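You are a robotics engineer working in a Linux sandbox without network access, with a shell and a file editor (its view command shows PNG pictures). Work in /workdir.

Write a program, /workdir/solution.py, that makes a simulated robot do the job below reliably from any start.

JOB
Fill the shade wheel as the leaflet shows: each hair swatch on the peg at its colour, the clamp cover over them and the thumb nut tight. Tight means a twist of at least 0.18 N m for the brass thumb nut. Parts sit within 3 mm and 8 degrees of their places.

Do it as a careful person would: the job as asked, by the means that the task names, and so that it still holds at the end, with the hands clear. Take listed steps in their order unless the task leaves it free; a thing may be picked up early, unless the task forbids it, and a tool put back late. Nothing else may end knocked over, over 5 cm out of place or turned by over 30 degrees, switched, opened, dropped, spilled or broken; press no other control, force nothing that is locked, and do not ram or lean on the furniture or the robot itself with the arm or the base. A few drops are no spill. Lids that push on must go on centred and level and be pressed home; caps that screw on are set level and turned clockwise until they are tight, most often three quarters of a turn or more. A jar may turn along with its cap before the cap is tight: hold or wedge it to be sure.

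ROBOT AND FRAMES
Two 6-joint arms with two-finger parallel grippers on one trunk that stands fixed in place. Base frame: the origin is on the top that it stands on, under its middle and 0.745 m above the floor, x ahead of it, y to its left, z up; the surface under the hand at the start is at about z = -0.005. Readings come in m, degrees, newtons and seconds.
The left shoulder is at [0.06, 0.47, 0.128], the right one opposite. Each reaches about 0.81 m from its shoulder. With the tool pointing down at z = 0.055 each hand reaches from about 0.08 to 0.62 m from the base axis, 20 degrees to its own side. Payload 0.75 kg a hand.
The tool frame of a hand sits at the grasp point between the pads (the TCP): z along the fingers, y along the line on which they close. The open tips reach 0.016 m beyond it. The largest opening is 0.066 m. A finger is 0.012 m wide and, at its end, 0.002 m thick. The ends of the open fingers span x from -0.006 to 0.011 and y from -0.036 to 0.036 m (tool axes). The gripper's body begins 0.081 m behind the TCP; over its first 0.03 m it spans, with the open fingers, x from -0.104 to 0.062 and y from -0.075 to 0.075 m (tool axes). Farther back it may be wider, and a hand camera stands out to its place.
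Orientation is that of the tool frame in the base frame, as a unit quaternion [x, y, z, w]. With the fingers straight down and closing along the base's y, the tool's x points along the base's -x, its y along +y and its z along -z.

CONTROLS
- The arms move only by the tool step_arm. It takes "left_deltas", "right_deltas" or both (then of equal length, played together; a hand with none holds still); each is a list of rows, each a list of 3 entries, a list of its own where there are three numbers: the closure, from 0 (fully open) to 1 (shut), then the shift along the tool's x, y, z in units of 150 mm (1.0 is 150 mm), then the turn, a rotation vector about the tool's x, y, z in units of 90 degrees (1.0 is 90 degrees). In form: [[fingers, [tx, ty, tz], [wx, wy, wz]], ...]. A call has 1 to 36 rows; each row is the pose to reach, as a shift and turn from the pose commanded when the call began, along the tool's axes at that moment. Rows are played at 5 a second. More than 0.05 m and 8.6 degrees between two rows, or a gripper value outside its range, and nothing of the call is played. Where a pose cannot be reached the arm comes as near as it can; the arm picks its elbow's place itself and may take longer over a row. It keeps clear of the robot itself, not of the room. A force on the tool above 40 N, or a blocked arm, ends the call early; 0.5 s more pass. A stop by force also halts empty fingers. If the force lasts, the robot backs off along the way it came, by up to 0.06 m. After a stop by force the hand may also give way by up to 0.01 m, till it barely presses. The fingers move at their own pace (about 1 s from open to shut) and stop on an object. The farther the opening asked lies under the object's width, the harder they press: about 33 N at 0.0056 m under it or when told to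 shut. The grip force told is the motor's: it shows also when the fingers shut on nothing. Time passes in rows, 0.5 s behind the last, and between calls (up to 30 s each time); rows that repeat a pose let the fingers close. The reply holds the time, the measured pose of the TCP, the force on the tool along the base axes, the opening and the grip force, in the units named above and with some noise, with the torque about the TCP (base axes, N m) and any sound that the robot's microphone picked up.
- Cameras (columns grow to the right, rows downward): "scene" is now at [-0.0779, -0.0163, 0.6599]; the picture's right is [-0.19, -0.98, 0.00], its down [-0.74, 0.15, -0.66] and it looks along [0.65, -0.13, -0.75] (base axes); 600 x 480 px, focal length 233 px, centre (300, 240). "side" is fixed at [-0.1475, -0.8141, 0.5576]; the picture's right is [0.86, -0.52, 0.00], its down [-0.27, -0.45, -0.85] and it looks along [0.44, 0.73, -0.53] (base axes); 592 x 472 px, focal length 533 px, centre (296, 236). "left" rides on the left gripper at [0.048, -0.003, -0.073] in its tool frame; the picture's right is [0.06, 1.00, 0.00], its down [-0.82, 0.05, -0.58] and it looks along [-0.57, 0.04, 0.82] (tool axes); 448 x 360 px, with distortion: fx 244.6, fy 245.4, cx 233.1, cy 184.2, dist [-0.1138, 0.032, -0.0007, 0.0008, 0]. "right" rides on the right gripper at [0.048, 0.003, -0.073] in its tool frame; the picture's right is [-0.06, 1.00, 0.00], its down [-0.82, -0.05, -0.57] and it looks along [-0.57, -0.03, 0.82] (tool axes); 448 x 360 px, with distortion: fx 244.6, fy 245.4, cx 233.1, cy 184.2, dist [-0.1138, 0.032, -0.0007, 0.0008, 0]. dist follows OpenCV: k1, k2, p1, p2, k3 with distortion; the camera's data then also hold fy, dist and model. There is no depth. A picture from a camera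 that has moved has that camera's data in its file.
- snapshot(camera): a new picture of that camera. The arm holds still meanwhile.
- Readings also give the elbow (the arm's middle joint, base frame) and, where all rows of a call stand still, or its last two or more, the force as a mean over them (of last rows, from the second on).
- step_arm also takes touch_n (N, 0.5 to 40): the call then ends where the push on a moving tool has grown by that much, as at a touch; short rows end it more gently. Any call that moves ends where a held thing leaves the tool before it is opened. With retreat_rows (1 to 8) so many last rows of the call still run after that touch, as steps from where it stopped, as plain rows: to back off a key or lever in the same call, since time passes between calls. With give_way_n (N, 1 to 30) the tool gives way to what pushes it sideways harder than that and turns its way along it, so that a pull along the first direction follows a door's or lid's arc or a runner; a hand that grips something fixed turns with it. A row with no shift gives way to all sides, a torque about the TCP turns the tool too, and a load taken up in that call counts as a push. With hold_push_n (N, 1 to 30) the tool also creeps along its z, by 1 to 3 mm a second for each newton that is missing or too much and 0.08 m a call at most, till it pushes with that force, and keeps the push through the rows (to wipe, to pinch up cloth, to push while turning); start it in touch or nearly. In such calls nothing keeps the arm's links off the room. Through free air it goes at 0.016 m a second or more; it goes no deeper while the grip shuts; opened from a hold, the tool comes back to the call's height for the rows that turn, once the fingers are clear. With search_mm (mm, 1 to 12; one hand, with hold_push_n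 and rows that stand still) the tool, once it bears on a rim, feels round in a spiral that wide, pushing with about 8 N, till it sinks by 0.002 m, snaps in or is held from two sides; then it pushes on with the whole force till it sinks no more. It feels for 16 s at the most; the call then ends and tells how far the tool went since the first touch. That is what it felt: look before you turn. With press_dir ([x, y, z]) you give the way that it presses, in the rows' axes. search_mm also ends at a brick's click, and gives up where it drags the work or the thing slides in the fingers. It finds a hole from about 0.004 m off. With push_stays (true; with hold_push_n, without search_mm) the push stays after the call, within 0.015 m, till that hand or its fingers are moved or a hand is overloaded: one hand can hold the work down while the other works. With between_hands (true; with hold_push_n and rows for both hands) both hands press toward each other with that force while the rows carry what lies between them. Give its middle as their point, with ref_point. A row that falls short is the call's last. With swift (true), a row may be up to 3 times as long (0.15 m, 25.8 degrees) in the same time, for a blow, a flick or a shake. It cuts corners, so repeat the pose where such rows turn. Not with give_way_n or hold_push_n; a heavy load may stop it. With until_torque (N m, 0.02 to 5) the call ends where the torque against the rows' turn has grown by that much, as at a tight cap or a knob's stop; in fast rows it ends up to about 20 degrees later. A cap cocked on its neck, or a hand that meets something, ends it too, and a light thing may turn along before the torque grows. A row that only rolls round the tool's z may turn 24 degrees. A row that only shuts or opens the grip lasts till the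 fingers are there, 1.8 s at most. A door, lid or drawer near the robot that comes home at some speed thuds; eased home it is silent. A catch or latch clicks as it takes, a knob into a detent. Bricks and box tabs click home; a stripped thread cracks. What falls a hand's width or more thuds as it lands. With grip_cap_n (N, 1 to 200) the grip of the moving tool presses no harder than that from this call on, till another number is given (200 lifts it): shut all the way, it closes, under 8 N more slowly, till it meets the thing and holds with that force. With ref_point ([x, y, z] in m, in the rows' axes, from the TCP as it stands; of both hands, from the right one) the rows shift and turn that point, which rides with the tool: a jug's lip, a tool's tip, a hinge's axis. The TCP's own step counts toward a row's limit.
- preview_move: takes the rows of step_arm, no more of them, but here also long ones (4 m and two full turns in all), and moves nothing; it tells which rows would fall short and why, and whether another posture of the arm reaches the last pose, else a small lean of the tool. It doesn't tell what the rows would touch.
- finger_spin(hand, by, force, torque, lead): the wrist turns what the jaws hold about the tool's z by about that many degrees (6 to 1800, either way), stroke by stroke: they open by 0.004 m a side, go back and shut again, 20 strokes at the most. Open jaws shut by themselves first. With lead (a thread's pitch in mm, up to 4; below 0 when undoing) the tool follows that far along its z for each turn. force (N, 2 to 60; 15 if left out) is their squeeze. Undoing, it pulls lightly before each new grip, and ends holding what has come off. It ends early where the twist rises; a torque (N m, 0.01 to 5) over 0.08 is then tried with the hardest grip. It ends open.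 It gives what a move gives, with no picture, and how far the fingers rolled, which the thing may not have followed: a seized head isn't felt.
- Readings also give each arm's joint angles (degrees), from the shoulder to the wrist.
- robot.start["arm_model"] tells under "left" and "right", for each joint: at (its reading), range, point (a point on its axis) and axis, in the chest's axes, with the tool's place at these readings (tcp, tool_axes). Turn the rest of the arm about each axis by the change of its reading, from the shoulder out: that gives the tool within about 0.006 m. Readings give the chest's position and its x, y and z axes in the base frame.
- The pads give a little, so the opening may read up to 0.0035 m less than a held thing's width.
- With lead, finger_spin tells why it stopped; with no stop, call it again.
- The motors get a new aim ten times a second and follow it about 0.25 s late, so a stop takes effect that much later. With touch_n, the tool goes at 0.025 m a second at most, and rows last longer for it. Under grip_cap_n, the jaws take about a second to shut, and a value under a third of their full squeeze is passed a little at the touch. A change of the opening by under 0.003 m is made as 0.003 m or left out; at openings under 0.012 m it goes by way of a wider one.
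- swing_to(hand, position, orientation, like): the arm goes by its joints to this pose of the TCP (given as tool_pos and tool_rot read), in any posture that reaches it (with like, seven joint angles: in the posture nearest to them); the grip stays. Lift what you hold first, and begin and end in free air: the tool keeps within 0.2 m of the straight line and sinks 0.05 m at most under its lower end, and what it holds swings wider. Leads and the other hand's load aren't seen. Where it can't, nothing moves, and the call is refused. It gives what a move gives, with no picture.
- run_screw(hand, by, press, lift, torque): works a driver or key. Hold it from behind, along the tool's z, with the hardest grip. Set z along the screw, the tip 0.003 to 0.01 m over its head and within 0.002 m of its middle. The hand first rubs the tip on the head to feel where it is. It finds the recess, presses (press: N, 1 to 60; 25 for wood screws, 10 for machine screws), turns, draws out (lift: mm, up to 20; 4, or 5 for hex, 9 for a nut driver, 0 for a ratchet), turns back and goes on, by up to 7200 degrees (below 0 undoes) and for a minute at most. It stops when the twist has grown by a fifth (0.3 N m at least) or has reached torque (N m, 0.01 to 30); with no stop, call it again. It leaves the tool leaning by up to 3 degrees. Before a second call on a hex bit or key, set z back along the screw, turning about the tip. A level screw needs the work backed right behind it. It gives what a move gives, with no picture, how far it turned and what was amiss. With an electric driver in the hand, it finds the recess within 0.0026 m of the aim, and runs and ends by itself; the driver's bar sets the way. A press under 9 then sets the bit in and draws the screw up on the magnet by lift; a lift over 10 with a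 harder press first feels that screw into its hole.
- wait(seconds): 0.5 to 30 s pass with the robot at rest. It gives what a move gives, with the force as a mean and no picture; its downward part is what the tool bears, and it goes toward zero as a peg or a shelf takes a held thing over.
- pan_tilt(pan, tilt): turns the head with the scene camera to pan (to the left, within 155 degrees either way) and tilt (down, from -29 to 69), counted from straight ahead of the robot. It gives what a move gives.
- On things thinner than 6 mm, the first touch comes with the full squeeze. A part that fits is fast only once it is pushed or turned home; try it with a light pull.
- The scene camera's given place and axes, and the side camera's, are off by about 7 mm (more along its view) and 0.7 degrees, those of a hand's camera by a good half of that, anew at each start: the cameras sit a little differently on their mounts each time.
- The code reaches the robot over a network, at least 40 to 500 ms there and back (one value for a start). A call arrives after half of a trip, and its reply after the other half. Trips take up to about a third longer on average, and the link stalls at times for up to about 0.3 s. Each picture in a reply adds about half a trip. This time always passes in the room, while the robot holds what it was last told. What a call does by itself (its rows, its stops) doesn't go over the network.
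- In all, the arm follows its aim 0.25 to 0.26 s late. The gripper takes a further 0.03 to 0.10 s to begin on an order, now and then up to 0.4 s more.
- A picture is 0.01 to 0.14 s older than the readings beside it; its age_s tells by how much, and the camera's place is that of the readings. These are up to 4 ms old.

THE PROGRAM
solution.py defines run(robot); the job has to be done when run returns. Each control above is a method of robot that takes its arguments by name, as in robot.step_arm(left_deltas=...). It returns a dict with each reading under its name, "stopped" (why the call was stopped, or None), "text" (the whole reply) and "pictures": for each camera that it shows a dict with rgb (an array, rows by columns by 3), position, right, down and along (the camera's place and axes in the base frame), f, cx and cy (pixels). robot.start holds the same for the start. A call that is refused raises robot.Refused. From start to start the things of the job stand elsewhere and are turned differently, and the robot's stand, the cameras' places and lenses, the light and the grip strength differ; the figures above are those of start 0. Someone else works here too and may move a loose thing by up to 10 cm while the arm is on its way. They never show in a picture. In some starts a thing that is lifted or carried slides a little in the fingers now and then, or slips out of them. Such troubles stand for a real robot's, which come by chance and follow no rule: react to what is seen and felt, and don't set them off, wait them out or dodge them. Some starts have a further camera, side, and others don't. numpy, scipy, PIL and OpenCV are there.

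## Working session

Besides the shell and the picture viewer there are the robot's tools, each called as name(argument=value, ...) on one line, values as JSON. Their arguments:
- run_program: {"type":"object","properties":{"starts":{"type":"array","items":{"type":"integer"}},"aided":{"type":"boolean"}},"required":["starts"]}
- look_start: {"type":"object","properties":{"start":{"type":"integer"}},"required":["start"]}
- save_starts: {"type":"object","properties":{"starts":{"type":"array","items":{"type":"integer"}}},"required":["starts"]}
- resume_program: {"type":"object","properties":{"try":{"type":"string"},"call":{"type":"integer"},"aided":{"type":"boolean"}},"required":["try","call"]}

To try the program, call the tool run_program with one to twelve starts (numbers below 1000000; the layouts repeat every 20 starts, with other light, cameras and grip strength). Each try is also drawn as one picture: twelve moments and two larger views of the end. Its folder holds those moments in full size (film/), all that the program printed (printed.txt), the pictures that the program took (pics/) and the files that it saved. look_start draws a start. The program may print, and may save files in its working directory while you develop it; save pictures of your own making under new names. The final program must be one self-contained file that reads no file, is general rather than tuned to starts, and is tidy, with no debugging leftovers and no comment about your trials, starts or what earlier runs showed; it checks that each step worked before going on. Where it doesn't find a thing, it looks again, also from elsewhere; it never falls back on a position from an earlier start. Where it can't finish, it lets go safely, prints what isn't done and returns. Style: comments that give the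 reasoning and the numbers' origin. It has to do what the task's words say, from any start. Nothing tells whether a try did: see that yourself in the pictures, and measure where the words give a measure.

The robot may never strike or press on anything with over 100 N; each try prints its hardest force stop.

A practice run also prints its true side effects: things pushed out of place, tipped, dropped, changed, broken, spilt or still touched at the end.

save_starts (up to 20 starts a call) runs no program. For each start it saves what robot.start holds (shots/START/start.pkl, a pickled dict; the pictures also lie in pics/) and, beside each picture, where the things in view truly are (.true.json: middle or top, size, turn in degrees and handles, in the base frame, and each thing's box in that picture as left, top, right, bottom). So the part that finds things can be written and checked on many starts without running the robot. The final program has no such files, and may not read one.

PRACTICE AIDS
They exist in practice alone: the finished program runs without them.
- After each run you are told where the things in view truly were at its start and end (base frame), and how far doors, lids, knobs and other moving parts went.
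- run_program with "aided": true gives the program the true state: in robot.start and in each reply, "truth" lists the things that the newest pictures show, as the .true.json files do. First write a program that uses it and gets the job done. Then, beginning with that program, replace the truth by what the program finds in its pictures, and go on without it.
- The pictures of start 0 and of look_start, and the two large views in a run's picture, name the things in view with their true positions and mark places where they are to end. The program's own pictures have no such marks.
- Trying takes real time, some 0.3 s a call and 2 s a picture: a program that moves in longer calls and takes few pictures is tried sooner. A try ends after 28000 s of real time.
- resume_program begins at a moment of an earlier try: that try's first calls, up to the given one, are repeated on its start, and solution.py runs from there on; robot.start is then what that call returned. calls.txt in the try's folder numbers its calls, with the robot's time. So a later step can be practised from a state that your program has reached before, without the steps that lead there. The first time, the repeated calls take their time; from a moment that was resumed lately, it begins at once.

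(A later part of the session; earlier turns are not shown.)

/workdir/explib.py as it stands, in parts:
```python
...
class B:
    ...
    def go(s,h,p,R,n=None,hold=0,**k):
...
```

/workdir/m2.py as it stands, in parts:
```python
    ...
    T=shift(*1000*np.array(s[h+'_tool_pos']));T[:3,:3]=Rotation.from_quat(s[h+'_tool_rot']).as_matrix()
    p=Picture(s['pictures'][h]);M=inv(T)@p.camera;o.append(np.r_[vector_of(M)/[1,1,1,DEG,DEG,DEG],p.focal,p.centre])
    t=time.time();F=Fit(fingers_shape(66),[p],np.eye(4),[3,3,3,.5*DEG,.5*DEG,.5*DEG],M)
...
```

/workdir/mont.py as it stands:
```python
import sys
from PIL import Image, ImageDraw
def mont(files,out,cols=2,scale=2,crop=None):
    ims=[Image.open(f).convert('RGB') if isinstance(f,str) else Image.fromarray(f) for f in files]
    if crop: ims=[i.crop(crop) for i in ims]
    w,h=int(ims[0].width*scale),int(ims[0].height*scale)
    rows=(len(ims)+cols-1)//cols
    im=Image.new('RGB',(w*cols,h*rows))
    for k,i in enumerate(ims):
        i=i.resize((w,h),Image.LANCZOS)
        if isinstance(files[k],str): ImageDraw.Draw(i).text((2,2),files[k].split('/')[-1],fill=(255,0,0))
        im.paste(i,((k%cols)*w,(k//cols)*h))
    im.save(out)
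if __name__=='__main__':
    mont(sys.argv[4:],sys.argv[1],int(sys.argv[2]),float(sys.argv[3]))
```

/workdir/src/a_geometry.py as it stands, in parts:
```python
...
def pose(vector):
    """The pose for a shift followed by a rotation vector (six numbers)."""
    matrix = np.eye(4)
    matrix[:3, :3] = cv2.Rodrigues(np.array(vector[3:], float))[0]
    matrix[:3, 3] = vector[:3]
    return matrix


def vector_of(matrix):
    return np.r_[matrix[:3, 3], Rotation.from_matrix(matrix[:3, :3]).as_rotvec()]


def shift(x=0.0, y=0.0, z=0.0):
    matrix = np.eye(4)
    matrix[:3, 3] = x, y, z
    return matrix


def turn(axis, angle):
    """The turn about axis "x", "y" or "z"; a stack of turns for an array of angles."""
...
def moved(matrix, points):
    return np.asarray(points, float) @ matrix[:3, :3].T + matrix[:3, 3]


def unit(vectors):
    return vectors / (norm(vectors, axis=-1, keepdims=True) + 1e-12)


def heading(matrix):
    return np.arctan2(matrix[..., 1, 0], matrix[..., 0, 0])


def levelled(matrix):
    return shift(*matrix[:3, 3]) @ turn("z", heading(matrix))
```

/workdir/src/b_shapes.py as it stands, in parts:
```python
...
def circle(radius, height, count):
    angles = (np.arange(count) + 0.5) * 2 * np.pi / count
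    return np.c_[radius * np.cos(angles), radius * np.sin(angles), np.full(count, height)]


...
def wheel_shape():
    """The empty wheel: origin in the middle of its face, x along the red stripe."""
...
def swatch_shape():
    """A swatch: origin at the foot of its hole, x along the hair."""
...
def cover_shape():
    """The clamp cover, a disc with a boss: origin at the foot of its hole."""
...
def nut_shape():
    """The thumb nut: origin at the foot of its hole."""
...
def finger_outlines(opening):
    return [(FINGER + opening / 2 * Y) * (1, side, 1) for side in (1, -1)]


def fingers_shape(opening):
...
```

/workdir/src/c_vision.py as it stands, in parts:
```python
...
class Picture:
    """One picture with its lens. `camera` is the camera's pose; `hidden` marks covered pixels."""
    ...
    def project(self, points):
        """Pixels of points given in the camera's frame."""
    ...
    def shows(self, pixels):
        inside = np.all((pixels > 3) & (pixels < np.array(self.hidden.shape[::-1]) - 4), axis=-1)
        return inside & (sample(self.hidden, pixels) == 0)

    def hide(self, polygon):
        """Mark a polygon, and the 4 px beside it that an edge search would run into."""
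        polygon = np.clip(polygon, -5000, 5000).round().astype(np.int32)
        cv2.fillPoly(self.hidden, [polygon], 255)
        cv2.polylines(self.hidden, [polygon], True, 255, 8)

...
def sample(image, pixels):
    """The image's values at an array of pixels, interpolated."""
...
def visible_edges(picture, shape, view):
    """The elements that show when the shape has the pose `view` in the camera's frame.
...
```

View /workdir/v/a.png

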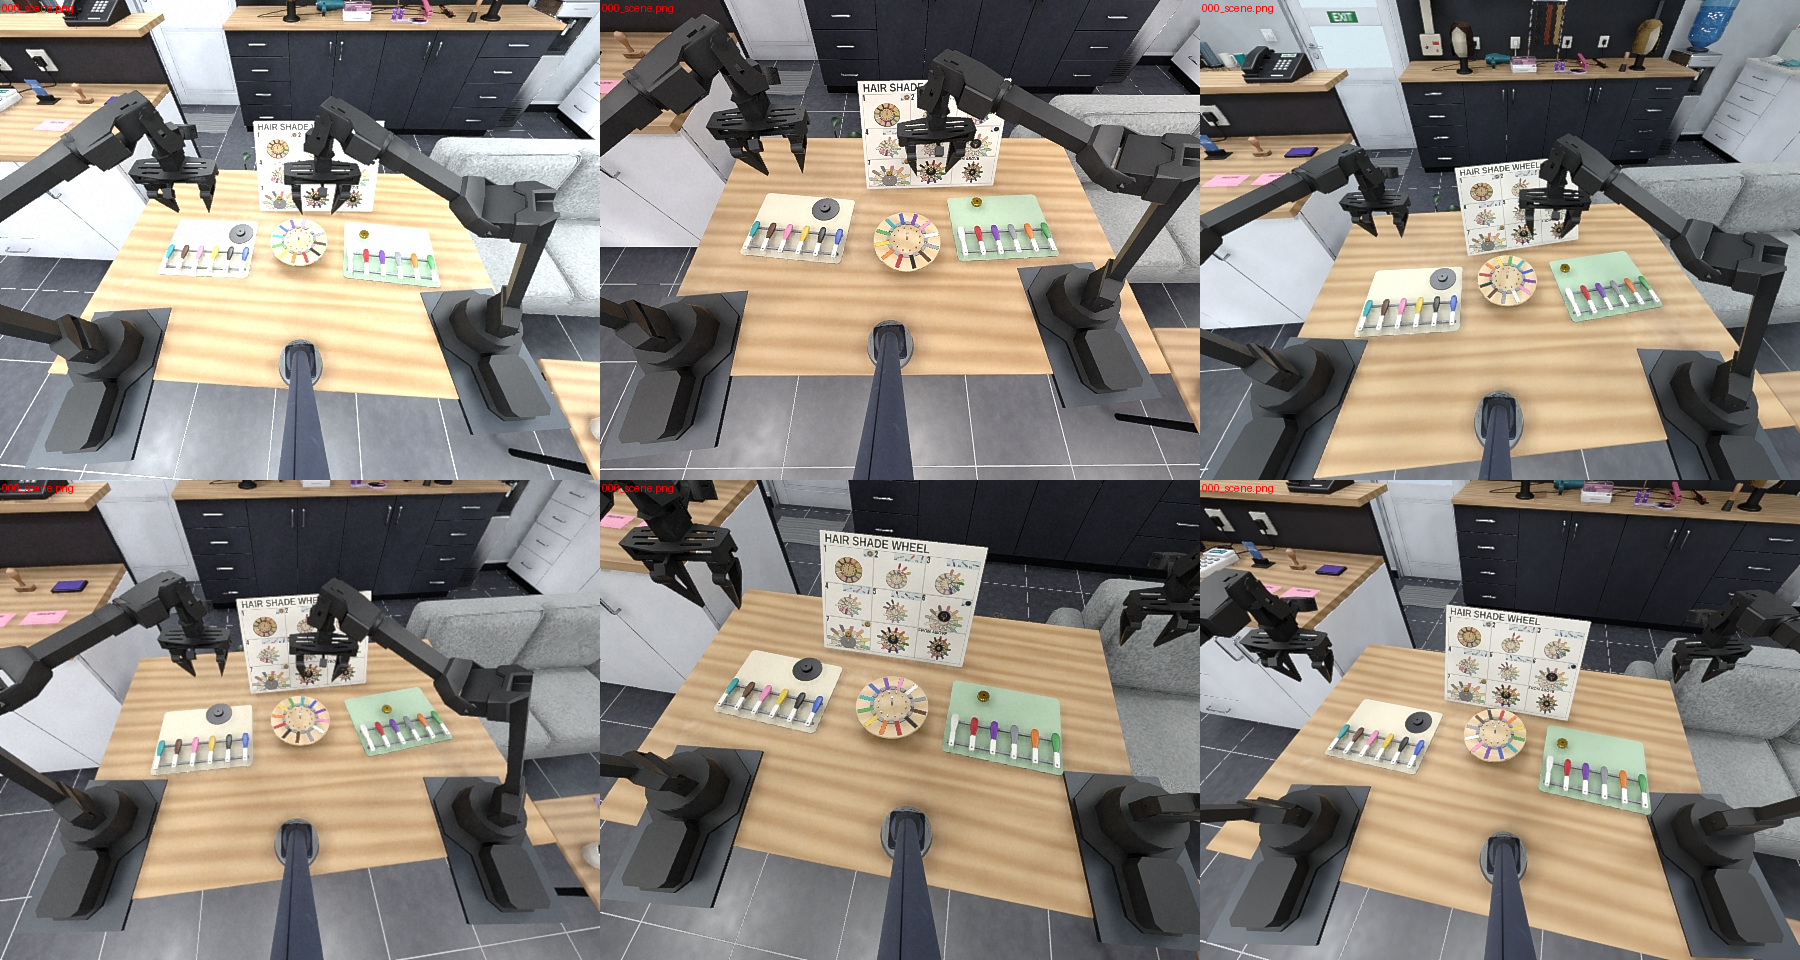

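```bash
cd /workdir && cat > src/d_find.py <<'EOF'
# ----------------------------------------------------------------------------------- finding

def plan_view(picture, height, cell):
    """The picture redrawn as a map of the table at that height: colours, validity, positions."""
    x, y = np.mgrid[20:620:cell, -700:700:cell]     # all that the arms can reach
    points = np.stack([x, y, np.full(x.shape, height)], -1)
    pixels = picture.pixels(points)
    seen = picture.shows(pixels) & (unit(points - picture.camera[:3, 3])[..., 2] < -0.5)
    left, top, width, length = cv2.boundingRect(seen.astype(np.uint8))
    part = np.s_[top:top + length + 1, left:left + width + 1]
    return sample(picture.rgb, pixels[part]), seen[part], points[part]


def spot_wheel(picture, height):
    """The empty wheel's rough pose, by matching a drawing of its stripes, and the correlation."""
    cell, half = 3, 31
    colours, seen, points = plan_view(picture, height, cell)
    colours[~seen] = np.median(colours[seen], 0)
    colours = cv2.copyMakeBorder(cv2.blur(colours, (3, 3)), *[half] * 4, cv2.BORDER_REPLICATE)
    stripe = np.array([(48, -5, 0), (88, -5, 0), (88, 5, 0), (48, 5, 0)])
    matches = []
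    for yaw in np.arange(0, 360, 4) * DEG:
        drawing = np.full((cell * (2 * half + 1),) * 2 + (3,), WOOD, np.float32)
        for slot, colour in zip(SLOTS, COLOURS.values()):
            corners = moved(turn("z", yaw) @ slot, stripe)[:, 1::-1] + len(drawing) // 2
            cv2.fillConvexPoly(drawing, corners.round().astype(np.int32), colour)
        drawing = cv2.blur(drawing, (7, 7))[1::cell, 1::cell]
        scores = cv2.matchTemplate(colours, drawing, cv2.TM_CCOEFF_NORMED) * seen
        best = np.unravel_index(scores.argmax(), scores.shape)
        matches.append((shift(*points[best]) @ turn("z", yaw), scores[best]))
    return max(matches, key=lambda match: match[1])


LEAFLET_LEAN = 28 * DEG     # an A3 sheet, 420 by 297, on a stand


def spot_leaflet(picture, table):
    """The leaflet's pose: origin in the middle of its foot, z up the sheet, x out of its back."""
    paper = cv2.blur(picture.rgb.min(2), (3, 3))
    borders = []
    for inset in (8, -8):
        width, foot, top = 210 - inset, inset, 297 - inset
        borders.append([(0, y, z) for y in np.linspace(-190, 190, 12) for z in (foot, foot, top)]
                       + [(0, y, z) for z in np.linspace(20, 277, 6) for y in (-width, width)])
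    places = np.mgrid[250:700:5, -400:400:10, 0:1].reshape(3, -1).T + table * Z
    matches = []
    for yaw in np.arange(-40, 41, 2) * DEG:
        sheet = turn("z", yaw) @ turn("y", LEAFLET_LEAN)
        inner, outer = sample(paper, picture.pixels(
            moved(sheet, borders)[:, None] + places[:, None]))
        scores = np.clip(inner - outer, -40, 40).mean(1)
        matches.append((shift(*places[scores.argmax()]) @ sheet, scores.max() / 40))
    return max(matches, key=lambda match: match[1])


EOF
cat > src/e_arm.py <<'EOF'
# ---------------------------------------------------------------------------------- the arms

class Setback(Exception):
    """A step didn't work; the part is looked for and tried again."""


DOWN = turn("y", np.pi)         # the tool pointing down
TIP = np.array([4.0, 0, 16])    # the middle between the fingertips' edges, in the tool frame
FULL_OPENING = 66.0
# How far the task's description says the camera mounts may be off, and the joints.
MOUNT_SPREAD = np.array([3, 3, 3, 0.4 * DEG, 0.4 * DEG, 0.4 * DEG])
JOINT_SPREAD = 2 * DEG


class Arm:
    """One arm. It takes and gives true poses, and turns them into the robot's own reckoning."""
    CRANK, UPPER, FORE, HAND = 59.55, 300.0, 300.0, 199.75      # links, from the arm_model
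    REAL_JOINTS = [0, 1, 3, 4, 5, 6]                            # the third reading is a dummy

    def __init__(self, robot, hand):
        self.robot, self.hand, self.reading = robot, hand, robot.start
        model = robot.start["arm_model"][hand]
        self.shoulder = 1000 * np.add(model["point"][1], robot.start["chest position"])
        sense = np.sign(model["axis"][0][2])        # the left arm counts its rolls mirrored
        self.signs = np.array([sense, 1, 1, sense, 1, sense])
        self.limits = np.array(model["range"])[self.REAL_JOINTS] * DEG
        self.told_mounts = [inv(self.told()) @ Picture(robot.start["pictures"][hand]).camera]
        self.mount = self.told_mounts[0]    # the camera's true pose in the tool frame
        self.offsets = np.zeros(6)          # true joint angles minus read ones
        self.aim = self.told()              # the pose last commanded
        self.closure = 0.0

    # Kinematics; both directions also take stacks.

    def forward(self, joints):
        waist, shoulder, elbow, forearm, wrist, roll = np.moveaxis(joints, -1, 0)
        return (shift(*self.shoulder) @ turn("z", waist) @ turn("y", shoulder)
                @ shift(self.CRANK, 0, self.UPPER) @ turn("y", elbow) @ shift(z=self.FORE)
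                @ turn("z", forearm) @ turn("y", wrist) @ turn("z", roll) @ shift(z=self.HAND))

    def wrist(self, tool):
        """The wrist's centre, from the shoulder."""
        return tool[..., :3, 3] - self.HAND * tool[..., :3, 2] - self.shoulder

    def inverse(self, tool):
        """Joint angles with the elbow up; out of reach, the arm comes out straight."""
        x, y, z = np.moveaxis(self.wrist(tool), -1, 0)
        upper, crank = np.hypot(self.CRANK, self.UPPER), np.arctan2(self.CRANK, self.UPPER)
        bend = np.arccos(np.clip((x * x + y * y + z * z - upper ** 2 - self.FORE ** 2)
                                 / (2 * upper * self.FORE), -1, 1))
        lean = (np.arctan2(np.hypot(x, y), z)
                - np.arctan2(self.FORE * np.sin(bend), upper + self.FORE * np.cos(bend)))
        waist = np.arctan2(y, x)
        rest = turn("y", -lean - bend) @ turn("z", -waist) @ tool
        return np.stack([waist, lean - crank, bend + crank,
                         np.arctan2(rest[..., 1, 2], rest[..., 0, 2]),
                         np.arccos(np.clip(rest[..., 2, 2], -1, 1)),
                         np.arctan2(rest[..., 2, 1], -rest[..., 2, 0])], -1)

    def told(self):
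        matrix = shift(*1000 * np.array(self.reading[self.hand + "_tool_pos"]))
        matrix[:3, :3] = Rotation.from_quat(self.reading[self.hand + "_tool_rot"]).as_matrix()
        return matrix

    def tool(self):
        return self.forward(self.inverse(self.told()) + self.offsets)

    def as_told(self, tool):
        return self.forward(self.inverse(tool) - self.offsets)

    def opening(self):
        return 1000 * self.reading[self.hand + "_opening"]

    def strain(self, tools):
        """0 for easy poses, growing toward a straight arm or a joint's end; inf if out of reach."""
        joints = self.inverse(tools) - self.offsets
        room = np.minimum(joints - self.limits[:, 0], self.limits[:, 1] - joints).min(-1) / DEG
        room = np.minimum(room, joints[..., 4] / DEG - 20)      # a straight wrist is singular
        reach = norm(self.wrist(tools), axis=-1)                # 606 with the arm straight
        cost = (np.maximum(reach - 550, 0) / 35) ** 2 + (np.maximum(12 - room, 0) / 8) ** 2
        return np.where((room < 3) | (reach > 598) | (reach < 170), np.inf, cost)

    def raised(self, tool, height):
        """The pose lifted to at least that height, and drawn in as far as the reach demands."""
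        tool = shift(z=max(height - tool[2, 3], 0)) @ tool
        wrist = self.wrist(tool)
        excess = norm(wrist[:2]) - np.sqrt(595 ** 2 - wrist[2] ** 2)
        return shift(*-max(excess, 0) * unit(wrist[:2])) @ tool

    # Commands.

    def play(self, aims, **options):
        """Go through these commanded poses, one per row."""
        steps = [vector_of(inv(self.aim) @ aim) for aim in aims]
        rows = [[self.closure, (step[:3] / 150).tolist(), (step[3:] / (90 * DEG)).tolist()]
                for step in steps]
        self.reading = self.robot.step_arm(**{self.hand + "_deltas": rows}, **options)
        self.arrive(aims[-1])

    def arrive(self, aim):
        if self.reading["stopped"]:
            self.aim = self.told()      # near enough until the next swing sets it exactly
            raise Setback(f"the {self.hand} arm was stopped: {self.reading['stopped']}")
        self.aim = aim

    def slide(self, aim, pace=20.0):
        """Move the commanded pose straight to `aim`, by `pace` a row."""
        step = vector_of(inv(self.aim) @ aim)
        count = int(max(norm(step[:3]) / pace, norm(step[3:]) / (6 * DEG))) + 1
        self.play([self.aim @ pose(step * (row + 1) / count) for row in range(count)])

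    def swing(self, tool):
        """Go to a pose along a straight line in joint space."""
        aim, like = self.as_told(tool), np.zeros(7)
        like[self.REAL_JOINTS] = self.inverse(aim) * self.signs / DEG
        self.reading = self.robot.swing_to(
            hand=self.hand, position=(aim[:3, 3] / 1000).tolist(), like=like.tolist(),
            orientation=Rotation.from_matrix(aim[:3, :3]).as_quat().tolist())
        self.arrive(aim)

    def steer(self, goal, point=TIP, turning=False, pace=10.0):
        """Shift the command by what still parts a point of the tool from its place in `goal`.

        Friction keeps the tool up to 15 mm from its command, but that lag stays much the same
        while the tool keeps moving one way. Small turns are followed in jerks, so the last steps
        of an approach are made without them.
        """
        now = self.tool()
        if not turning:
            goal = shift(*moved(goal, point) - moved(now, point)) @ now
        wanted, told = self.as_told(goal), self.told()
        aim = self.aim.copy()
        if turning:
            aim[:3, :3] = wanted[:3, :3] @ told[:3, :3].T @ aim[:3, :3]
        aim[:3, 3] += wanted[:3, 3] - told[:3, 3]
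        self.slide(aim, pace)

    def grip(self, opening):
        """Set the fingers; a row that only does this lasts until they are there."""
        self.closure = 1 - opening / FULL_OPENING
        self.play([self.aim])

    def told_mount(self):
        """The mount that the robot assumes; a median, as the readings are rounded."""
        return pose(np.median([vector_of(mount) for mount in self.told_mounts], 0))

    def look(self):
        picture = Picture(self.robot.snapshot(camera=self.hand)["pictures"][self.hand])
        if len(self.told_mounts) < 40:
            self.told_mounts.append(inv(self.told()) @ picture.camera)
        picture.joints = self.inverse(picture.camera @ inv(self.told_mount()))
        picture.camera = self.forward(picture.joints + self.offsets) @ self.mount
        for corners in finger_outlines(self.opening()):
            corners = np.vstack([corners[0] * (1, 4, 1), corners, corners[-1] * (2, 1, 1.4),
                                 corners[-1] * (1, 12, 1)])
            outline = np.linspace(corners[:-1], corners[1:], 6, axis=1).reshape(-1, 3)
            picture.hide(picture.project(moved(inv(self.mount), outline)))
        return picture


EOF
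cat > src/f_cell.py <<'EOF'
# ------------------------------------------------------------------ the work place, calibrated

# Corners of the gripper's body in the tool frame: bracket, camera, finger rail and motor.
BODY = np.array([(x, side * y, z) for side in (1, -1) for x, y, z in (
    (-112, 25, -85), (-115, 25, -135), (-70, 25, -81), (62, 25, -75), (30, 30, -48),
    (35, 76, -81), (-35, 76, -81), (35, 35, -220), (-35, 35, -220))] + [(62, 0, -75)], float)
TRAVEL_HEIGHT = 145.0   # of the tool above the table: a held part passes 40 mm over the stud


class Cell:
    """Both arms, the wheel and the leaflet: where they are, and how to get about among them."""

    def __init__(self, robot):
        self.robot = robot
        self.arms = [Arm(robot, hand) for hand in ("left", "right")]
        self.wheel = self.leaflet = None
        self.palettes = {}      # the twelve colours as each hand's camera sees them

    @property
    def table(self):
        return self.wheel[2, 3] - DISC_HEIGHT

    def clearance(self, tools):
        """The least distance of the gripper's body from the things around, for stacked poses."""
        body = BODY @ np.swapaxes(tools[..., :3, :3], -1, -2) + tools[..., None, :3, 3]
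        x, y, z = np.moveaxis(moved(inv(self.wheel), body), -1, 0)
        behind, across, up = np.moveaxis(moved(inv(self.leaflet), body), -1, 0)
        return np.min([
            z + DISC_HEIGHT - 22,                                   # parts on their boards
            np.maximum(np.hypot(x, y) - 125, z - 8),                # swatches on the wheel
            np.maximum(np.hypot(x, y) - 20, z - STUD_HEIGHT),
            np.max([-behind, abs(across) - 220, up - 297], 0),
            norm(body[..., :2], axis=-1) - 45], 0).min(-1)          # the trunk

    def cost(self, arm, tools, margin=12.0):
        """How awkward poses are for that arm; inf where it can't or mustn't go."""
        gap = self.clearance(tools) - margin
        return arm.strain(tools) + np.where(gap < 0, np.inf, (np.maximum(15 - gap, 0) / 10) ** 2)

    def rise(self, arm):
        if arm.tool()[2, 3] < self.table + TRAVEL_HEIGHT - 20:
            arm.slide(arm.as_told(arm.raised(arm.tool(), self.table + TRAVEL_HEIGHT)))

    def travel(self, arm, goal):
        """Swing to a pose in free air, by way of a higher and nearer one if that keeps clearer."""
        other = self.arms[arm is self.arms[0]]
        if norm(other.tool()[:2, 3] - self.parking(other)[:2, 3]) > 50:
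            self.park(other)
        self.cross(arm, goal)

    def cross(self, arm, goal):
        self.rise(arm)
        start, end = arm.inverse(arm.tool()), arm.inverse(goal)
        middle, routes = arm.forward((start + end) / 2), [[end]]
        for back, up in ((0, 40), (40, 40), (60, 90), (100, 120)):
            via = arm.raised(shift(-back) @ middle, middle[2, 3] + up)
            if np.isfinite(arm.strain(via)):
                routes.append([arm.inverse(via), end])

        def gap(route):
            path = arm.forward(np.linspace([start] + route[:-1], route, 20))
            return min(self.clearance(path).min(), path[..., 2, 3].min() - self.table - 100)
        enough = min(30, gap([start]) - 3, self.clearance(goal) - 3)
        for joints in max(routes, key=lambda route: min(gap(route), enough)):
            arm.swing(arm.forward(joints))

    @staticmethod
    def parking(arm):
        """Straight ahead of its shoulder, where the other arm never comes."""
        return shift(280, arm.shoulder[1], 220) @ DOWN

    def park(self, arm):
        self.cross(arm, self.parking(arm))

    def viewpoints(self, arm, point, distance, slants):
        """Tool poses that show a point in the picture's upper half, clear of the fingers."""
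        sight = turn("y", 17 * DEG) @ shift(*-arm.mount[:3, 3])
        return np.array([
            shift(*point) @ turn("z", side) @ turn("y", slant * DEG) @ shift(z=distance)
            @ turn("z", roll - side) @ DOWN @ sight
            for slant in slants for side in np.arange(0, 360, 45 if slant else 360) * DEG
            for roll in np.arange(0, 360, 20) * DEG])

    def look_at(self, arm, point, distance, margin=20.0):
        """Take a picture of a point, from as straight above and as near at hand as may be."""
        tools = self.viewpoints(arm, point, distance, (0, 15, 30, 45))
        slant = np.arccos(unit((tools @ arm.mount)[:, :3, 3] - point)[:, 2])
        way = norm(arm.inverse(tools) - arm.inverse(arm.tool()), axis=1)
        costs = self.cost(arm, tools, margin) + (slant / (25 * DEG)) ** 2 + 0.5 * way
        costs[tools[:, 2, 3] < self.table + TRAVEL_HEIGHT - 15] = np.inf
        if not np.isfinite(costs.min()):
            raise Setback(f"the {self.hand} hand can't look there")
        self.travel(arm, tools[costs.argmin()])
        return arm.look()

    def find_fixtures(self):
        """Find the wheel and the leaflet roughly with the head camera, the arms out of its view."""
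        for arm in self.arms:
            arm.swing(shift(z=40) @ self.parking(arm))
        for direction in (None, (0, 55), (-20, 50), (20, 50)):
            if direction:
                self.robot.pan_tilt(pan=direction[0], tilt=direction[1])
            picture = Picture(self.robot.snapshot(camera="scene")["pictures"]["scene"])
            self.wheel, wheel_match = spot_wheel(picture, DISC_HEIGHT - 5)
            self.leaflet, leaflet_match = spot_leaflet(picture, -5)
            note("fixtures", vector_of(self.wheel), wheel_match, self.leaflet[:3, 3], leaflet_match)
            if wheel_match > 0.45 and leaflet_match > 0.5:
                return
        raise Setback("the wheel and its leaflet weren't found")

    def sight_wheel(self, picture):
        """Fit the empty wheel in a picture whose camera may still be some degrees off."""
        guess = spot_wheel(picture, self.wheel[2, 3])[0]
        eye, fits = picture.camera[:3, 3], []
        for depth in (0, -12, 12, -24, 24):
            fit = Fit(wheel_shape(), [picture], shift(*depth * unit(guess[:3, 3] - eye)) @ guess,
                      (3, 3, 5, 3 * DEG, 3 * DEG, 2 * DEG))
            fits.append(Fit(fit.shape, [picture], fit.pose, (2, 2, 3, 2 * DEG, 2 * DEG, DEG)))
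            if fits[-1].support > 0.8:
                break
        return max(fits, key=lambda fit: fit.count)

    def calibrate(self):
        """Look at the wheel from six very different postures of each arm and adjust the models."""
        sights = []
        for arm in self.arms:
            picture, used = self.look_at(arm, self.wheel[:3, 3], 250, margin=45), []
            for _ in range(12):
                used.append(picture.joints)
                fit = self.sight_wheel(picture)
                note("sight", arm.hand, fit.support, fit.count, vector_of(inv(self.wheel) @ fit.pose) / U)
                show("cal", picture, fit)
                if fit.support > 0.65 and fit.count > 120:
                    sights.append(Sight(arm, picture, fit))
                    misfit = self.adjust(sights)
                own = [sight for sight in sights if sight.arm is arm]
                if len(own) >= 6:
                    break
                tools = self.viewpoints(arm, self.wheel[:3, 3], 215, (0, 20, 35))
                tools = tools[(self.cost(arm, tools, 35) < 1.5)
                              & (tools[:, 2, 3] > self.table + TRAVEL_HEIGHT)]
                # The roll has three times the other joints' range here, so it counts a third.
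                apart = (arm.inverse(tools)[:, None] - used) / (1, 1, 1, 1, 1, 3)
                self.travel(arm, tools[norm(apart, axis=2).min(1).argmax()])
                picture = arm.look()
            if len(own) < 6 or misfit > 3:
                raise Setback(f"the {arm.hand} arm couldn't be calibrated on the wheel")
            self.palettes[arm] = np.ma.median(np.ma.stack([s.colours for s in own]), 0).data

    def adjust(self, sights):
        """Solve for the wheel's pose, the joint offsets and the mounts; gives the misfit in sigmas."""
        told = {arm: arm.told_mount() for arm in self.arms}

        def misses(unknowns):
            self.wheel = shift(*unknowns[:3]) @ turn("z", unknowns[3])
            rows = []
            for arm, (offsets, error) in zip(self.arms, unknowns[4:].reshape(2, 2, 6)):
                arm.offsets, arm.mount = offsets.copy(), told[arm] @ pose(error)
                rows += [offsets / JOINT_SPREAD, error / MOUNT_SPREAD]
            return np.concatenate(rows + [sight.misses(self.wheel) for sight in sights])

        first = [self.wheel[:3, 3], [heading(self.wheel)]]
        for arm in self.arms:
            first += [arm.offsets, vector_of(inv(told[arm]) @ arm.mount)]
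        best = least_squares(misses, np.concatenate(first), x_scale="jac", loss="soft_l1",
                             f_scale=3, ftol=1e-4, max_nfev=15).x
        return np.sqrt(np.mean(misses(best) ** 2))


class Sight:
    """What one calibration picture tells: the wheel and the fingers as its camera saw them."""
    FLOOR = np.array([0.2, 0.2, 0.2, 0.07 * DEG, 0.07 * DEG, 0.07 * DEG])   # the arm model's own error

    def __init__(self, arm, picture, wheel):
        self.arm, self.joints = arm, picture.joints
        self.wheel = inv(picture.camera) @ wheel.pose
        stripes = picture.pixels((wheel.pose @ SLOTS @ shift(72))[:, :3, 3])
        self.colours = np.ma.array(sample(cv2.blur(picture.rgb, (3, 3)), stripes))
        self.colours[~picture.shows(stripes)] = np.ma.masked
        picture.hidden[:] = 0
        fingers = Fit(fingers_shape(FULL_OPENING), [picture], np.eye(4), MOUNT_SPREAD, arm.mount)
        self.fingers = inv(arm.mount) @ fingers.pose
        self.wheel_weight = self.weight(wheel.information, self.FLOOR)
        # All pictures of an arm share the error of the fingers' outline, so each counts less.
        self.finger_weight = self.weight(fingers.information, 3 * self.FLOOR) * (fingers.support > 0.7)

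    @staticmethod
    def weight(information, floor):
        covariance = inv(information + 1e-6 * np.eye(6)) + np.diag(floor ** 2)
        return inv(np.linalg.cholesky(covariance))

    def misses(self, wheel):
        camera = self.arm.forward(self.joints + self.arm.offsets) @ self.arm.mount
        return np.r_[self.wheel_weight @ vector_of(inv(wheel) @ camera @ self.wheel),
                     self.finger_weight @ vector_of(self.arm.mount @ self.fingers)]


EOF
cat > src/y_debug.py <<'EOF'
# ---- development hooks
import pickle, os, time
U = np.array([1, 1, 1, DEG, DEG, DEG])
np.set_printoptions(precision=2, suppress=True, linewidth=200, floatmode='fixed')
DBG = dict(n=0, t=0, k=0, out='.')
def note(*a):
    s = ' '.join('%.2f' % x if isinstance(x, (float, np.floating)) else str(x) for x in a)
    with open(DBG['out'] + '/notes.txt', 'a') as f: f.write('[%d %.0fs] %s\n' % (DBG['n'], DBG['t'], s))
def drawn(picture, *fits, k=3):
    im = cv2.resize(picture.rgb.astype(np.uint8), None, fx=k, fy=k, interpolation=cv2.INTER_CUBIC)
    for fit, col in zip(fits, [(0, 200, 0), (255, 0, 255), (0, 0, 255)] * 9):
        tc = [t for p, t in fit.views if p is picture]
        for uv in visible_edges(picture, fit.shape, (tc[0] if tc else inv(picture.camera)) @ fit.pose)[0]:
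            cv2.circle(im, tuple(np.round(((uv + .5) * k - .5) * 8).astype(int)), 12, col, -1, cv2.LINE_AA, 3)
    return im
def show(name, picture, *fits):
    if DBG.get('draw'):
        os.makedirs(DBG['out'] + '/dbg', exist_ok=True)
        cv2.imwrite(DBG['out'] + '/dbg/%04d_%s.jpg' % (DBG['n'], name), drawn(picture, *fits)[..., ::-1])
class Logged:
    def __init__(s, robot):
        s.r = robot; s.start = robot.start; s.Refused = robot.Refused; s.f = open('log.pkl', 'wb'); s.truth = {}
        pickle.dump(('start', {}, dict(robot.start)), s.f); s.t(robot.start)
    def t(s, r):
        for t in r.get('truth') or []: s.truth[t['name']] = t
    def __getattr__(s, name):
        def call(**k):
            try: r = getattr(s.r, name)(**k)
            except s.Refused as e:
                pickle.dump((name, k, str(e)), s.f); note('REFUSED', name, e); raise
            DBG['n'] += 1; DBG['t'] = r.get('time_s', DBG['t']); s.t(r)
            pickle.dump((name, k, dict(r)), s.f); s.f.flush()
            return r
        return call
EOF
cat > exp1.py <<'EOF'
def run(robot):
    robot = Logged(robot); t0=time.time()
    c = Cell(robot); c.find_fixtures(); c.calibrate()
    print('wheel', vector_of(c.wheel) / U, robot.truth['shade wheel stand']['centre'], DBG['t'], time.time()-t0)
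    for a in c.arms: print(a.offsets / DEG, vector_of(inv(a.told_mount()) @ a.mount) / U)
    data = []
    for a, sg, names in ((c.arms[1], -1, ['white hair swatch', 'grey hair swatch', 'brass thumb nut']), (c.arms[0], 1, ['yellow hair swatch', 'black hair swatch', 'clamp cover'])):
        for xy in ((310, 320 * sg),):
            data.append(('survey', a.hand, None, [c.look_at(a, np.array([*xy, c.table]), 290)], None))
        for n in names:
            t = robot.truth[n]; sw = 'swatch' in n
            S = shift(t['centre'][0] * 1000, t['centre'][1] * 1000, c.table + (13 if sw else 6)) @ turn('z', t['yaw'] * DEG if sw else sg * 60 * DEG) @ shift(-40 * sw)
            ps = []
            for i, (yaw, tilt, h, dx) in enumerate(((0, 20, 45, 60), (70, 5, 45, 10), (-70, 5, 45, 10))):
                g = S @ shift(35 * sw, 0, h + 8 * (not sw)) @ turn('z', yaw * DEG) @ shift(dx if sw else 15) @ turn('y', tilt * DEG) @ DOWN @ shift(*-TIP)
                if not np.isfinite(c.cost(a, g)): print('skip', n, i); continue
                if not ps: c.travel(a, a.raised(g, c.table + 140))
                a.swing(g); ps.append(a.look())
            data.append((n, a.hand, S, ps, t))
    out = [(n, h, S, [p.__dict__ | dict(rgb=p.rgb.astype(np.uint8)) for p in ps], t) for n, h, S, ps, t in data]
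    pickle.dump((out, c.wheel, c.leaflet, {a.hand: (a.offsets, a.mount, c.palettes[a]) for a in c.arms}, robot.truth), open('data.pkl', 'wb'))
EOF
cat > lib.py <<'EOF'
import glob
for f in sorted(glob.glob('/workdir/src/[a-y]_*.py')): exec(compile(open(f).read(),f,'exec'))
from mont import mont
def readlog(d):
    o=[]
    with open(d+'/log.pkl','rb') as f:
        while True:
            try:o.append(pickle.load(f))
            except EOFError:return o
EOF
cat > m3.py <<'EOF'
from lib import *
import json
class R: pass
out=[]
for n in range(20):
    s=pickle.load(open(f'shots/{n}/start.pkl','rb'));p=Picture(s['pictures']['scene'])
    T={}
    for f in glob.glob(f'shots/{n}/pics/*.true.json'):
        for t in json.load(open(f))['things']: T[t['name']]=t
    t=time.time();W,m=spot_wheel(p,38);t1=time.time();L,m2=spot_leaflet(p,-5);w=T['shade wheel stand']
    print(n,W[:2,3]-np.array(w['centre'][:2])*1000,round((heading(W)/DEG-w['yaw']-90+180)%360-180),'%.2f'%m,L[:2,3],round(heading(L)/DEG),'%.2f'%m2,'gap %.0f'%-(inv(levelled(L))@W)[0,3],'%.2f %.2f'%(t1-t,time.time()-t1))
    r=R();r.start=s
    if n==0:
      for h in('left','right'):
        a=Arm(r,h);print(a.inverse(a.told())*a.signs/DEG,s[h+'_joint angles'],abs(a.tool()-a.told()).max())
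    out.append((s,T,L))
pickle.dump(out,open('layouts.pkl','wb'))
EOF
python3 m3.py
```

```text
0 [2.00 4.00] 0 0.70 [ 495.00 -180.00] 4 0.83 gap 211 1.44 1.63
[49.80  5.11 79.19  0.05 96.35 49.81] [49.8, 5.1, 0.0, 79.1, 0.0, 96.4, 49.8] 8.526512829121202e-14
[ 51.49  16.71  58.78   0.00 105.24  51.37] [51.4, 16.8, 0.0, 58.6, 0.0, 105.4, 51.3] 8.526512829121202e-14
1 [  4.00 -10.00] 2 0.63 [ 515.00 -100.00] -2 0.82 gap 162 1.24 1.57
2 [-1.00 10.00] -1 0.72 [ 485.00 -160.00] -2 0.72 gap 229 1.25 1.54
3 [-10.00  -6.00] 2 0.68 [ 485.00 -130.00] -2 0.78 gap 186 1.26 1.58
4 [ 4.00 -3.00] 1 0.68 [480.00  10.00] 6 0.67 gap 189 1.20 1.54
5 [ 0.00 10.00] 2 0.58 [520.00 -70.00] 14 0.83 gap 146 1.23 1.55
6 [-6.00  2.00] 0 0.61 [465.00  20.00] -12 1.00 gap 211 1.24 1.59
7 [-9.00  3.00] -1 0.56 [500.00 -50.00] 8 0.91 gap 155 1.25 1.58
8 [ 3.00 -6.00] -2 0.55 [455.00 130.00] 2 0.74 gap 140 1.22 1.60
9 [-2.00  1.00] -1 0.55 [495.00  70.00] -6 1.00 gap 193 1.25 1.58
10 [-4.00 -2.00] -2 0.60 [475.00 -10.00] 0 0.67 gap 164 1.23 1.60
11 [11.00 -1.00] -1 0.62 [525.00 -30.00] 2 0.67 gap 156 1.26 1.65
12 [21.00 -4.00] -1 0.56 [470.00   0.00] -10 0.86 gap 129 1.24 1.57
13 [15.00 -8.00] 0 0.70 [515.00 -80.00] 8 0.60 gap 191 1.25 1.58
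14 [-17.00  -2.00] 1 0.69 [475.00  60.00] 0 0.86 gap 227 1.21 1.55
15 [-13.00   6.00] 0 0.64 [465.00  30.00] 4 0.83 gap 203 1.22 1.56
16 [-2.00  0.00] -2 0.65 [ 435.00 -160.00] -2 0.72 gap 185 1.20 1.53
17 [6.00 4.00] 2 0.60 [505.00  60.00] 2 1.00 gap 195 1.22 1.64
18 [12.00  1.00] 0 0.69 [535.00 -10.00] 0 0.78 gap 251 1.22 1.62
19 [7.00 3.00] 0 0.62 [520.00 -90.00] 4 0.62 gap 168 1.25 1.56
```

```bash
cd /workdir && python3 - <<'EOF'
s=open('src/f_cell.py').read()
s=s.replace('''        sights = []
        for arm in self.arms:
            picture, used''','''        sights, rough = [], self.wheel
        for arm in self.arms:
            picture, used''')
s=s.replace('''for s in own]), 0).data
''','''for s in own]), 0).data
        # The head camera misplaced the leaflet by as much as the wheel.
        self.leaflet = shift(*(self.wheel - rough)[:3, 3]) @ self.leaflet
''')
open('src/f_cell.py','w').write(s)
EOF
cat src/[a-y]_*.py exp1.py > solution.py
```

```text
(no output)
```

run_program(starts=[0,3], aided=true)

```text
start 0: the program ran to its end; ended at 122 s after 81 calls; force stops 0; side effects: none; picture: runs/009_start0/film.png
truly, at the start (base frame, m): shade wheel stand middle [0.273, -0.068, 0.034], turned 86.0 degrees; red hair swatch middle [0.265, -0.307, 0.012], turned -7.0 degrees; orange hair swatch middle [0.247, -0.456, 0.012], turned -7.0 degrees; yellow hair swatch middle [0.29, 0.218, 0.012], turned -4.0 degrees; green hair swatch middle [0.242, -0.506, 0.012], turned -7.0 degrees; teal hair swatch middle [0.3, 0.368, 0.012], turned -4.0 degrees; blue hair swatch middle [0.284, 0.119, 0.012], turned -4.0 degrees; purple hair swatch middle [0.259, -0.357, 0.012], turned -7.0 degrees; pink hair swatch middle [0.293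, 0.268, 0.012], turned -4.0 degrees; white hair swatch middle [0.27, -0.258, 0.012], turned -7.0 degrees; grey hair swatch middle [0.253, -0.407, 0.012], turned -7.0 degrees; brown hair swatch middle [0.296, 0.318, 0.012], turned -4.0 degrees; black hair swatch middle [0.287, 0.168, 0.012], turned -4.0 degrees; clamp cover middle [0.407, 0.176, 0.009], turned -94.0 degrees; brass thumb nut middle [0.381, -0.336, 0.009], turned -97.0 degrees; cream parts board middle [0.345, 0.24, 0.001], turned -94.0 degrees
truly, at the end (base frame, m): shade wheel stand middle [0.273, -0.068, 0.034], turned 86.0 degrees; red hair swatch middle [0.265, -0.307, 0.012], turned -7.0 degrees; orange hair swatch middle [0.247, -0.456, 0.012], turned -7.0 degrees; yellow hair swatch middle [0.29, 0.218, 0.012], turned -4.0 degrees; green hair swatch middle [0.242, -0.506, 0.012], turned -7.0 degrees; teal hair swatch middle [0.3, 0.368, 0.012], turned -4.0 degrees; blue hair swatch middle [0.284, 0.119, 0.012], turned -4.0 degrees; purple hair swatch middle [0.259, -0.357, 0.012], turned -7.0 degrees; pink hair swatch middle [0.293, 0.268, 0.012], turned -4.0 degrees; white hair swatch middle [0.27, -0.258, 0.012], turned -7.0 degrees; grey hair swatch middle [0.253, -0.407, 0.012], turned -7.0 degrees; brown hair swatch middle [0.296, 0.318, 0.012], turned -4.0 degrees; black hair swatch middle [0.287, 0.168, 0.012], turned -4.0 degrees; clamp cover middle [0.407, 0.176, 0.009], turned -94.0 degrees; brass thumb nut middle [0.381, -0.336, 0.009], turned -97.0 degrees; cream parts board middle [0.345, 0.24, 0.001], turned -94.0 degrees
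wheel [272.84 -67.55  38.23   0.00   0.00 175.95] [0.273, -0.068, 0.034] 59.7 49.23849129676819
[-1.48  0.02  0.01  3.38 -0.92 -2.28] [-0.78  2.36 -3.52 -0.11 -0.14 -0.10]
[-1.01 -0.07 -0.12  2.18  0.84  0.74] [-2.58 -3.78 -0.31 -0.12 -0.35  0.04]

start 3: the program ran to its end; ended at 152 s after 82 calls; force stops 0; side effects: none; picture: runs/009_start3/film.png
truly, at the start (base frame, m): shade wheel stand middle [0.309, -0.118, 0.031], turned -176.0 degrees; red hair swatch middle [0.261, -0.309, 0.009], turned -5.0 degrees; orange hair swatch middle [0.248, -0.458, 0.009], turned -5.0 degrees; yellow hair swatch middle [0.301, 0.218, 0.009], turned -13.0 degrees; green hair swatch middle [0.244, -0.508, 0.009], turned -5.0 degrees; teal hair swatch middle [0.334, 0.364, 0.009], turned -13.0 degrees; blue hair swatch middle [0.28, 0.12, 0.009], turned -13.0 degrees; purple hair swatch middle [0.257, -0.358, 0.009], turned -5.0 degrees; pink hair swatch middle [0.312, 0.266, 0.009], turned -13.0 degrees; white hair swatch middle [0.265, -0.259, 0.009], turned -5.0 degrees; grey hair swatch middle [0.252, -0.408, 0.009], turned -5.0 degrees; brown hair swatch middle [0.323, 0.315, 0.009], turned -13.0 degrees; black hair swatch middle [0.291, 0.169, 0.009], turned -13.0 degrees; clamp cover middle [0.415, 0.119, 0.006], turned -126.0 degrees; brass thumb nut middle [0.397, -0.292, 0.006], turned 34.0 degrees; cream parts board middle [0.359, 0.23, -0.001], turned -103.0 degrees
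truly, at the end (base frame, m): shade wheel stand middle [0.309, -0.118, 0.031], turned -176.0 degrees; red hair swatch middle [0.261, -0.309, 0.009], turned -5.0 degrees; orange hair swatch middle [0.248, -0.458, 0.009], turned -5.0 degrees; yellow hair swatch middle [0.301, 0.218, 0.009], turned -13.0 degrees; green hair swatch middle [0.244, -0.508, 0.009], turned -5.0 degrees; teal hair swatch middle [0.334, 0.364, 0.009], turned -13.0 degrees; blue hair swatch middle [0.28, 0.12, 0.009], turned -13.0 degrees; purple hair swatch middle [0.257, -0.358, 0.009], turned -5.0 degrees; pink hair swatch middle [0.312, 0.266, 0.009], turned -13.0 degrees; white hair swatch middle [0.265, -0.259, 0.009], turned -5.0 degrees; grey hair swatch middle [0.252, -0.408, 0.009], turned -5.0 degrees; brown hair swatch middle [0.323, 0.315, 0.009], turned -13.0 degrees; black hair swatch middle [0.291, 0.169, 0.009], turned -13.0 degrees; clamp cover middle [0.415, 0.119, 0.006], turned -126.0 degrees; brass thumb nut middle [0.397, -0.292, 0.006], turned 34.0 degrees; cream parts board middle [0.359, 0.23, -0.001], turned -103.0 degrees
wheel [ 309.12 -117.26   36.12    0.00    0.00  -85.81] [0.309, -0.118, 0.031] 72.8 53.856672525405884
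[ 1.17 -0.05  0.28 -1.66  1.27  3.79] [ 0.21 -0.52 -2.08  0.01  0.09 -0.14]
[-0.09 -0.03  0.02  0.73 -0.39  2.40] [-1.68 -0.54 -0.63 -0.14  0.05  0.17]
skip clamp cover 1
```

```bash
cd /workdir; cat runs/009*/notes.txt; head -30 runs/009_start0/calls.txt
```

```text
[3 4s] fixtures [275.00 -64.00  38.00   0.00   0.00   3.07] 0.67 [ 490.00 -180.00   -5.00] 1.00
[5 9s] sight left 0.96 288 [ 8.77  6.50  3.19  1.66 -2.33 -0.83]
[7 14s] sight left 0.90 255 [-2.81 -3.05 -2.28 -1.57 -1.12  0.49]
[9 17s] sight left 0.91 244 [-0.05  0.49  1.04  0.02  0.37  0.02]
[11 22s] sight left 0.96 281 [ 0.15 -0.55 -0.62 -0.13 -0.05  0.06]
[13 26s] sight left 0.90 250 [-0.30  0.18  0.24  0.07  0.20 -0.09]
[15 30s] sight left 0.91 250 [ 0.38 -0.25  0.11  0.02  0.06  0.04]
[18 35s] sight right 0.91 290 [ 3.45  4.34 -4.15  0.03  2.33 -0.08]
[20 40s] sight right 0.93 266 [ 1.10 -5.14  6.80 -0.59  1.10  0.02]
[22 46s] sight right 0.92 265 [-0.35 -0.08 -0.07  0.07 -0.07 -0.09]
[24 52s] sight right 0.92 270 [-0.20 -0.68  0.16 -0.26  0.23 -0.02]
[26 56s] sight right 0.92 263 [ 0.07 -0.75  0.04  0.27  0.19 -0.09]
[29 60s] sight right 0.88 248 [ 0.04  0.18 -0.09  0.30  0.22  0.04]
[3 4s] fixtures [ 299.00 -124.00   38.00    0.00    0.00   -1.47] 0.68 [ 485.00 -130.00   -5.00] 0.87
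[5 11s] sight left 0.93 296 [ 0.14 10.93 -2.98  0.34 -0.15  0.47]
[7 17s] sight left 0.93 258 [ 5.03 -4.39  5.83  0.30 -2.75 -0.96]
[10 22s] sight left 0.91 244 [-0.63  0.42 -0.38  0.33 -0.19  0.07]
[13 28s] sight left 0.89 260 [ 0.22 -0.23 -0.12 -0.44  0.03 -0.14]
[15 32s] sight left 0.93 250 [ 0.51  0.19  0.44 -0.06  0.05 -0.01]
[17 38s] sight left 0.89 243 [ 0.44  0.19  0.12 -0.30  0.16  0.01]
[20 44s] sight right 0.95 293 [-2.52 12.63 -1.32  0.01 -0.21  3.67]
[22 50s] sight right 0.90 250 [ 4.07  4.71 -4.78 -0.51  0.15 -0.11]
[25 58s] sight right 0.91 257 [-2.51 -4.91 -3.10 -0.98 -0.46  0.59]
[28 63s] sight right 0.88 241 [-0.19  0.16  0.17 -0.10  0.07  0.02]
[30 69s] sight right 0.88 244 [-0.14 -0.19 -0.17  0.16 -0.02 -0.00]
[32 73s] sight right 0.90 243 [-0.04  0.07 -0.04 -0.15  0.12 -0.00]
1 1.8 s swing_to
2 3.7 s swing_to
3 3.9 s snapshot
4 9.0 s swing_to
5 9.2 s snapshot
6 14.1 s swing_to
7 14.2 s snapshot
8 17.1 s swing_to
9 17.3 s snapshot
10 22.2 s swing_to
11 22.4 s snapshot
12 26.4 s swing_to
13 26.6 s snapshot
14 29.5 s swing_to
15 29.7 s snapshot
16 32.8 s swing_to
17 34.7 s swing_to
18 34.9 s snapshot
19 39.7 s swing_to
20 39.9 s snapshot
21 45.9 s swing_to
22 46.0 s snapshot
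23 51.6 s swing_to
24 51.8 s snapshot
25 55.6 s swing_to
26 55.8 s snapshot
27 58.1 s swing_to
28 59.7 s swing_to
29 59.9 s snapshot
30 62.3 s swing_to
```

```bash
cd /workdir && cat >> lib.py <<'EOF'
def unp(d):
    p=Picture.__new__(Picture);p.__dict__.update(d);p.rgb=p.rgb.astype(np.float32);return p
def crop(p,fits,c,half=110,k=3):
    im=drawn(p,*fits,k=k);uv=np.clip(c,half,np.array([448,360])-half).astype(int)
    return im[(uv[1]-half)*k:(uv[1]+half)*k,(uv[0]-half)*k:(uv[0]+half)*k]
EOF
cat > m4.py <<'EOF'
from lib import *
import sys
out,W,L,A,T=pickle.load(open(sys.argv[1]+'/data.pkl','rb'))
ims=[]
for n,h,S,ps,t in out:
    if S is None: continue
    ps=[unp(p) for p in ps];sh=swatch_shape() if 'swatch' in n else cover_shape() if 'cover' in n else nut_shape()
    F=Fit(sh,ps,S,(2,2,2,.2*DEG,.2*DEG,2*DEG))
    print(n,vector_of(inv(S)@F.pose)/U,F.support,F.count)
    ims+=[crop(p,[F],p.pixels(moved(S,[40*('swatch' in n),0,0])),100) for p in ps]
mont(ims[3:12],'v/a.png',3,1);mont(ims[:3]+ims[12:],'v/b.png',3,1)
EOF
python3 m4.py runs/009_start0
```

```text
white hair swatch [-2.10  0.49 -2.26 -0.00 -0.07 -0.08] 0.6521739130434783 90
grey hair swatch [-3.02  0.37 -1.49  0.00  0.04  0.13] 0.796875 102
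brass thumb nut [-0.55 -0.95 -0.77  0.01 -0.00  0.00] 0.853448275862069 99
yellow hair swatch [ 0.58  0.77 -2.85  0.00  0.02  0.34] 0.6774193548387096 84
black hair swatch [ 0.38  0.99 -2.54  0.00 -0.04  0.08] 0.624 78
clamp cover [ 0.49 -1.37 -0.64 -0.05  0.21 -0.00] 0.7662337662337663 177
```

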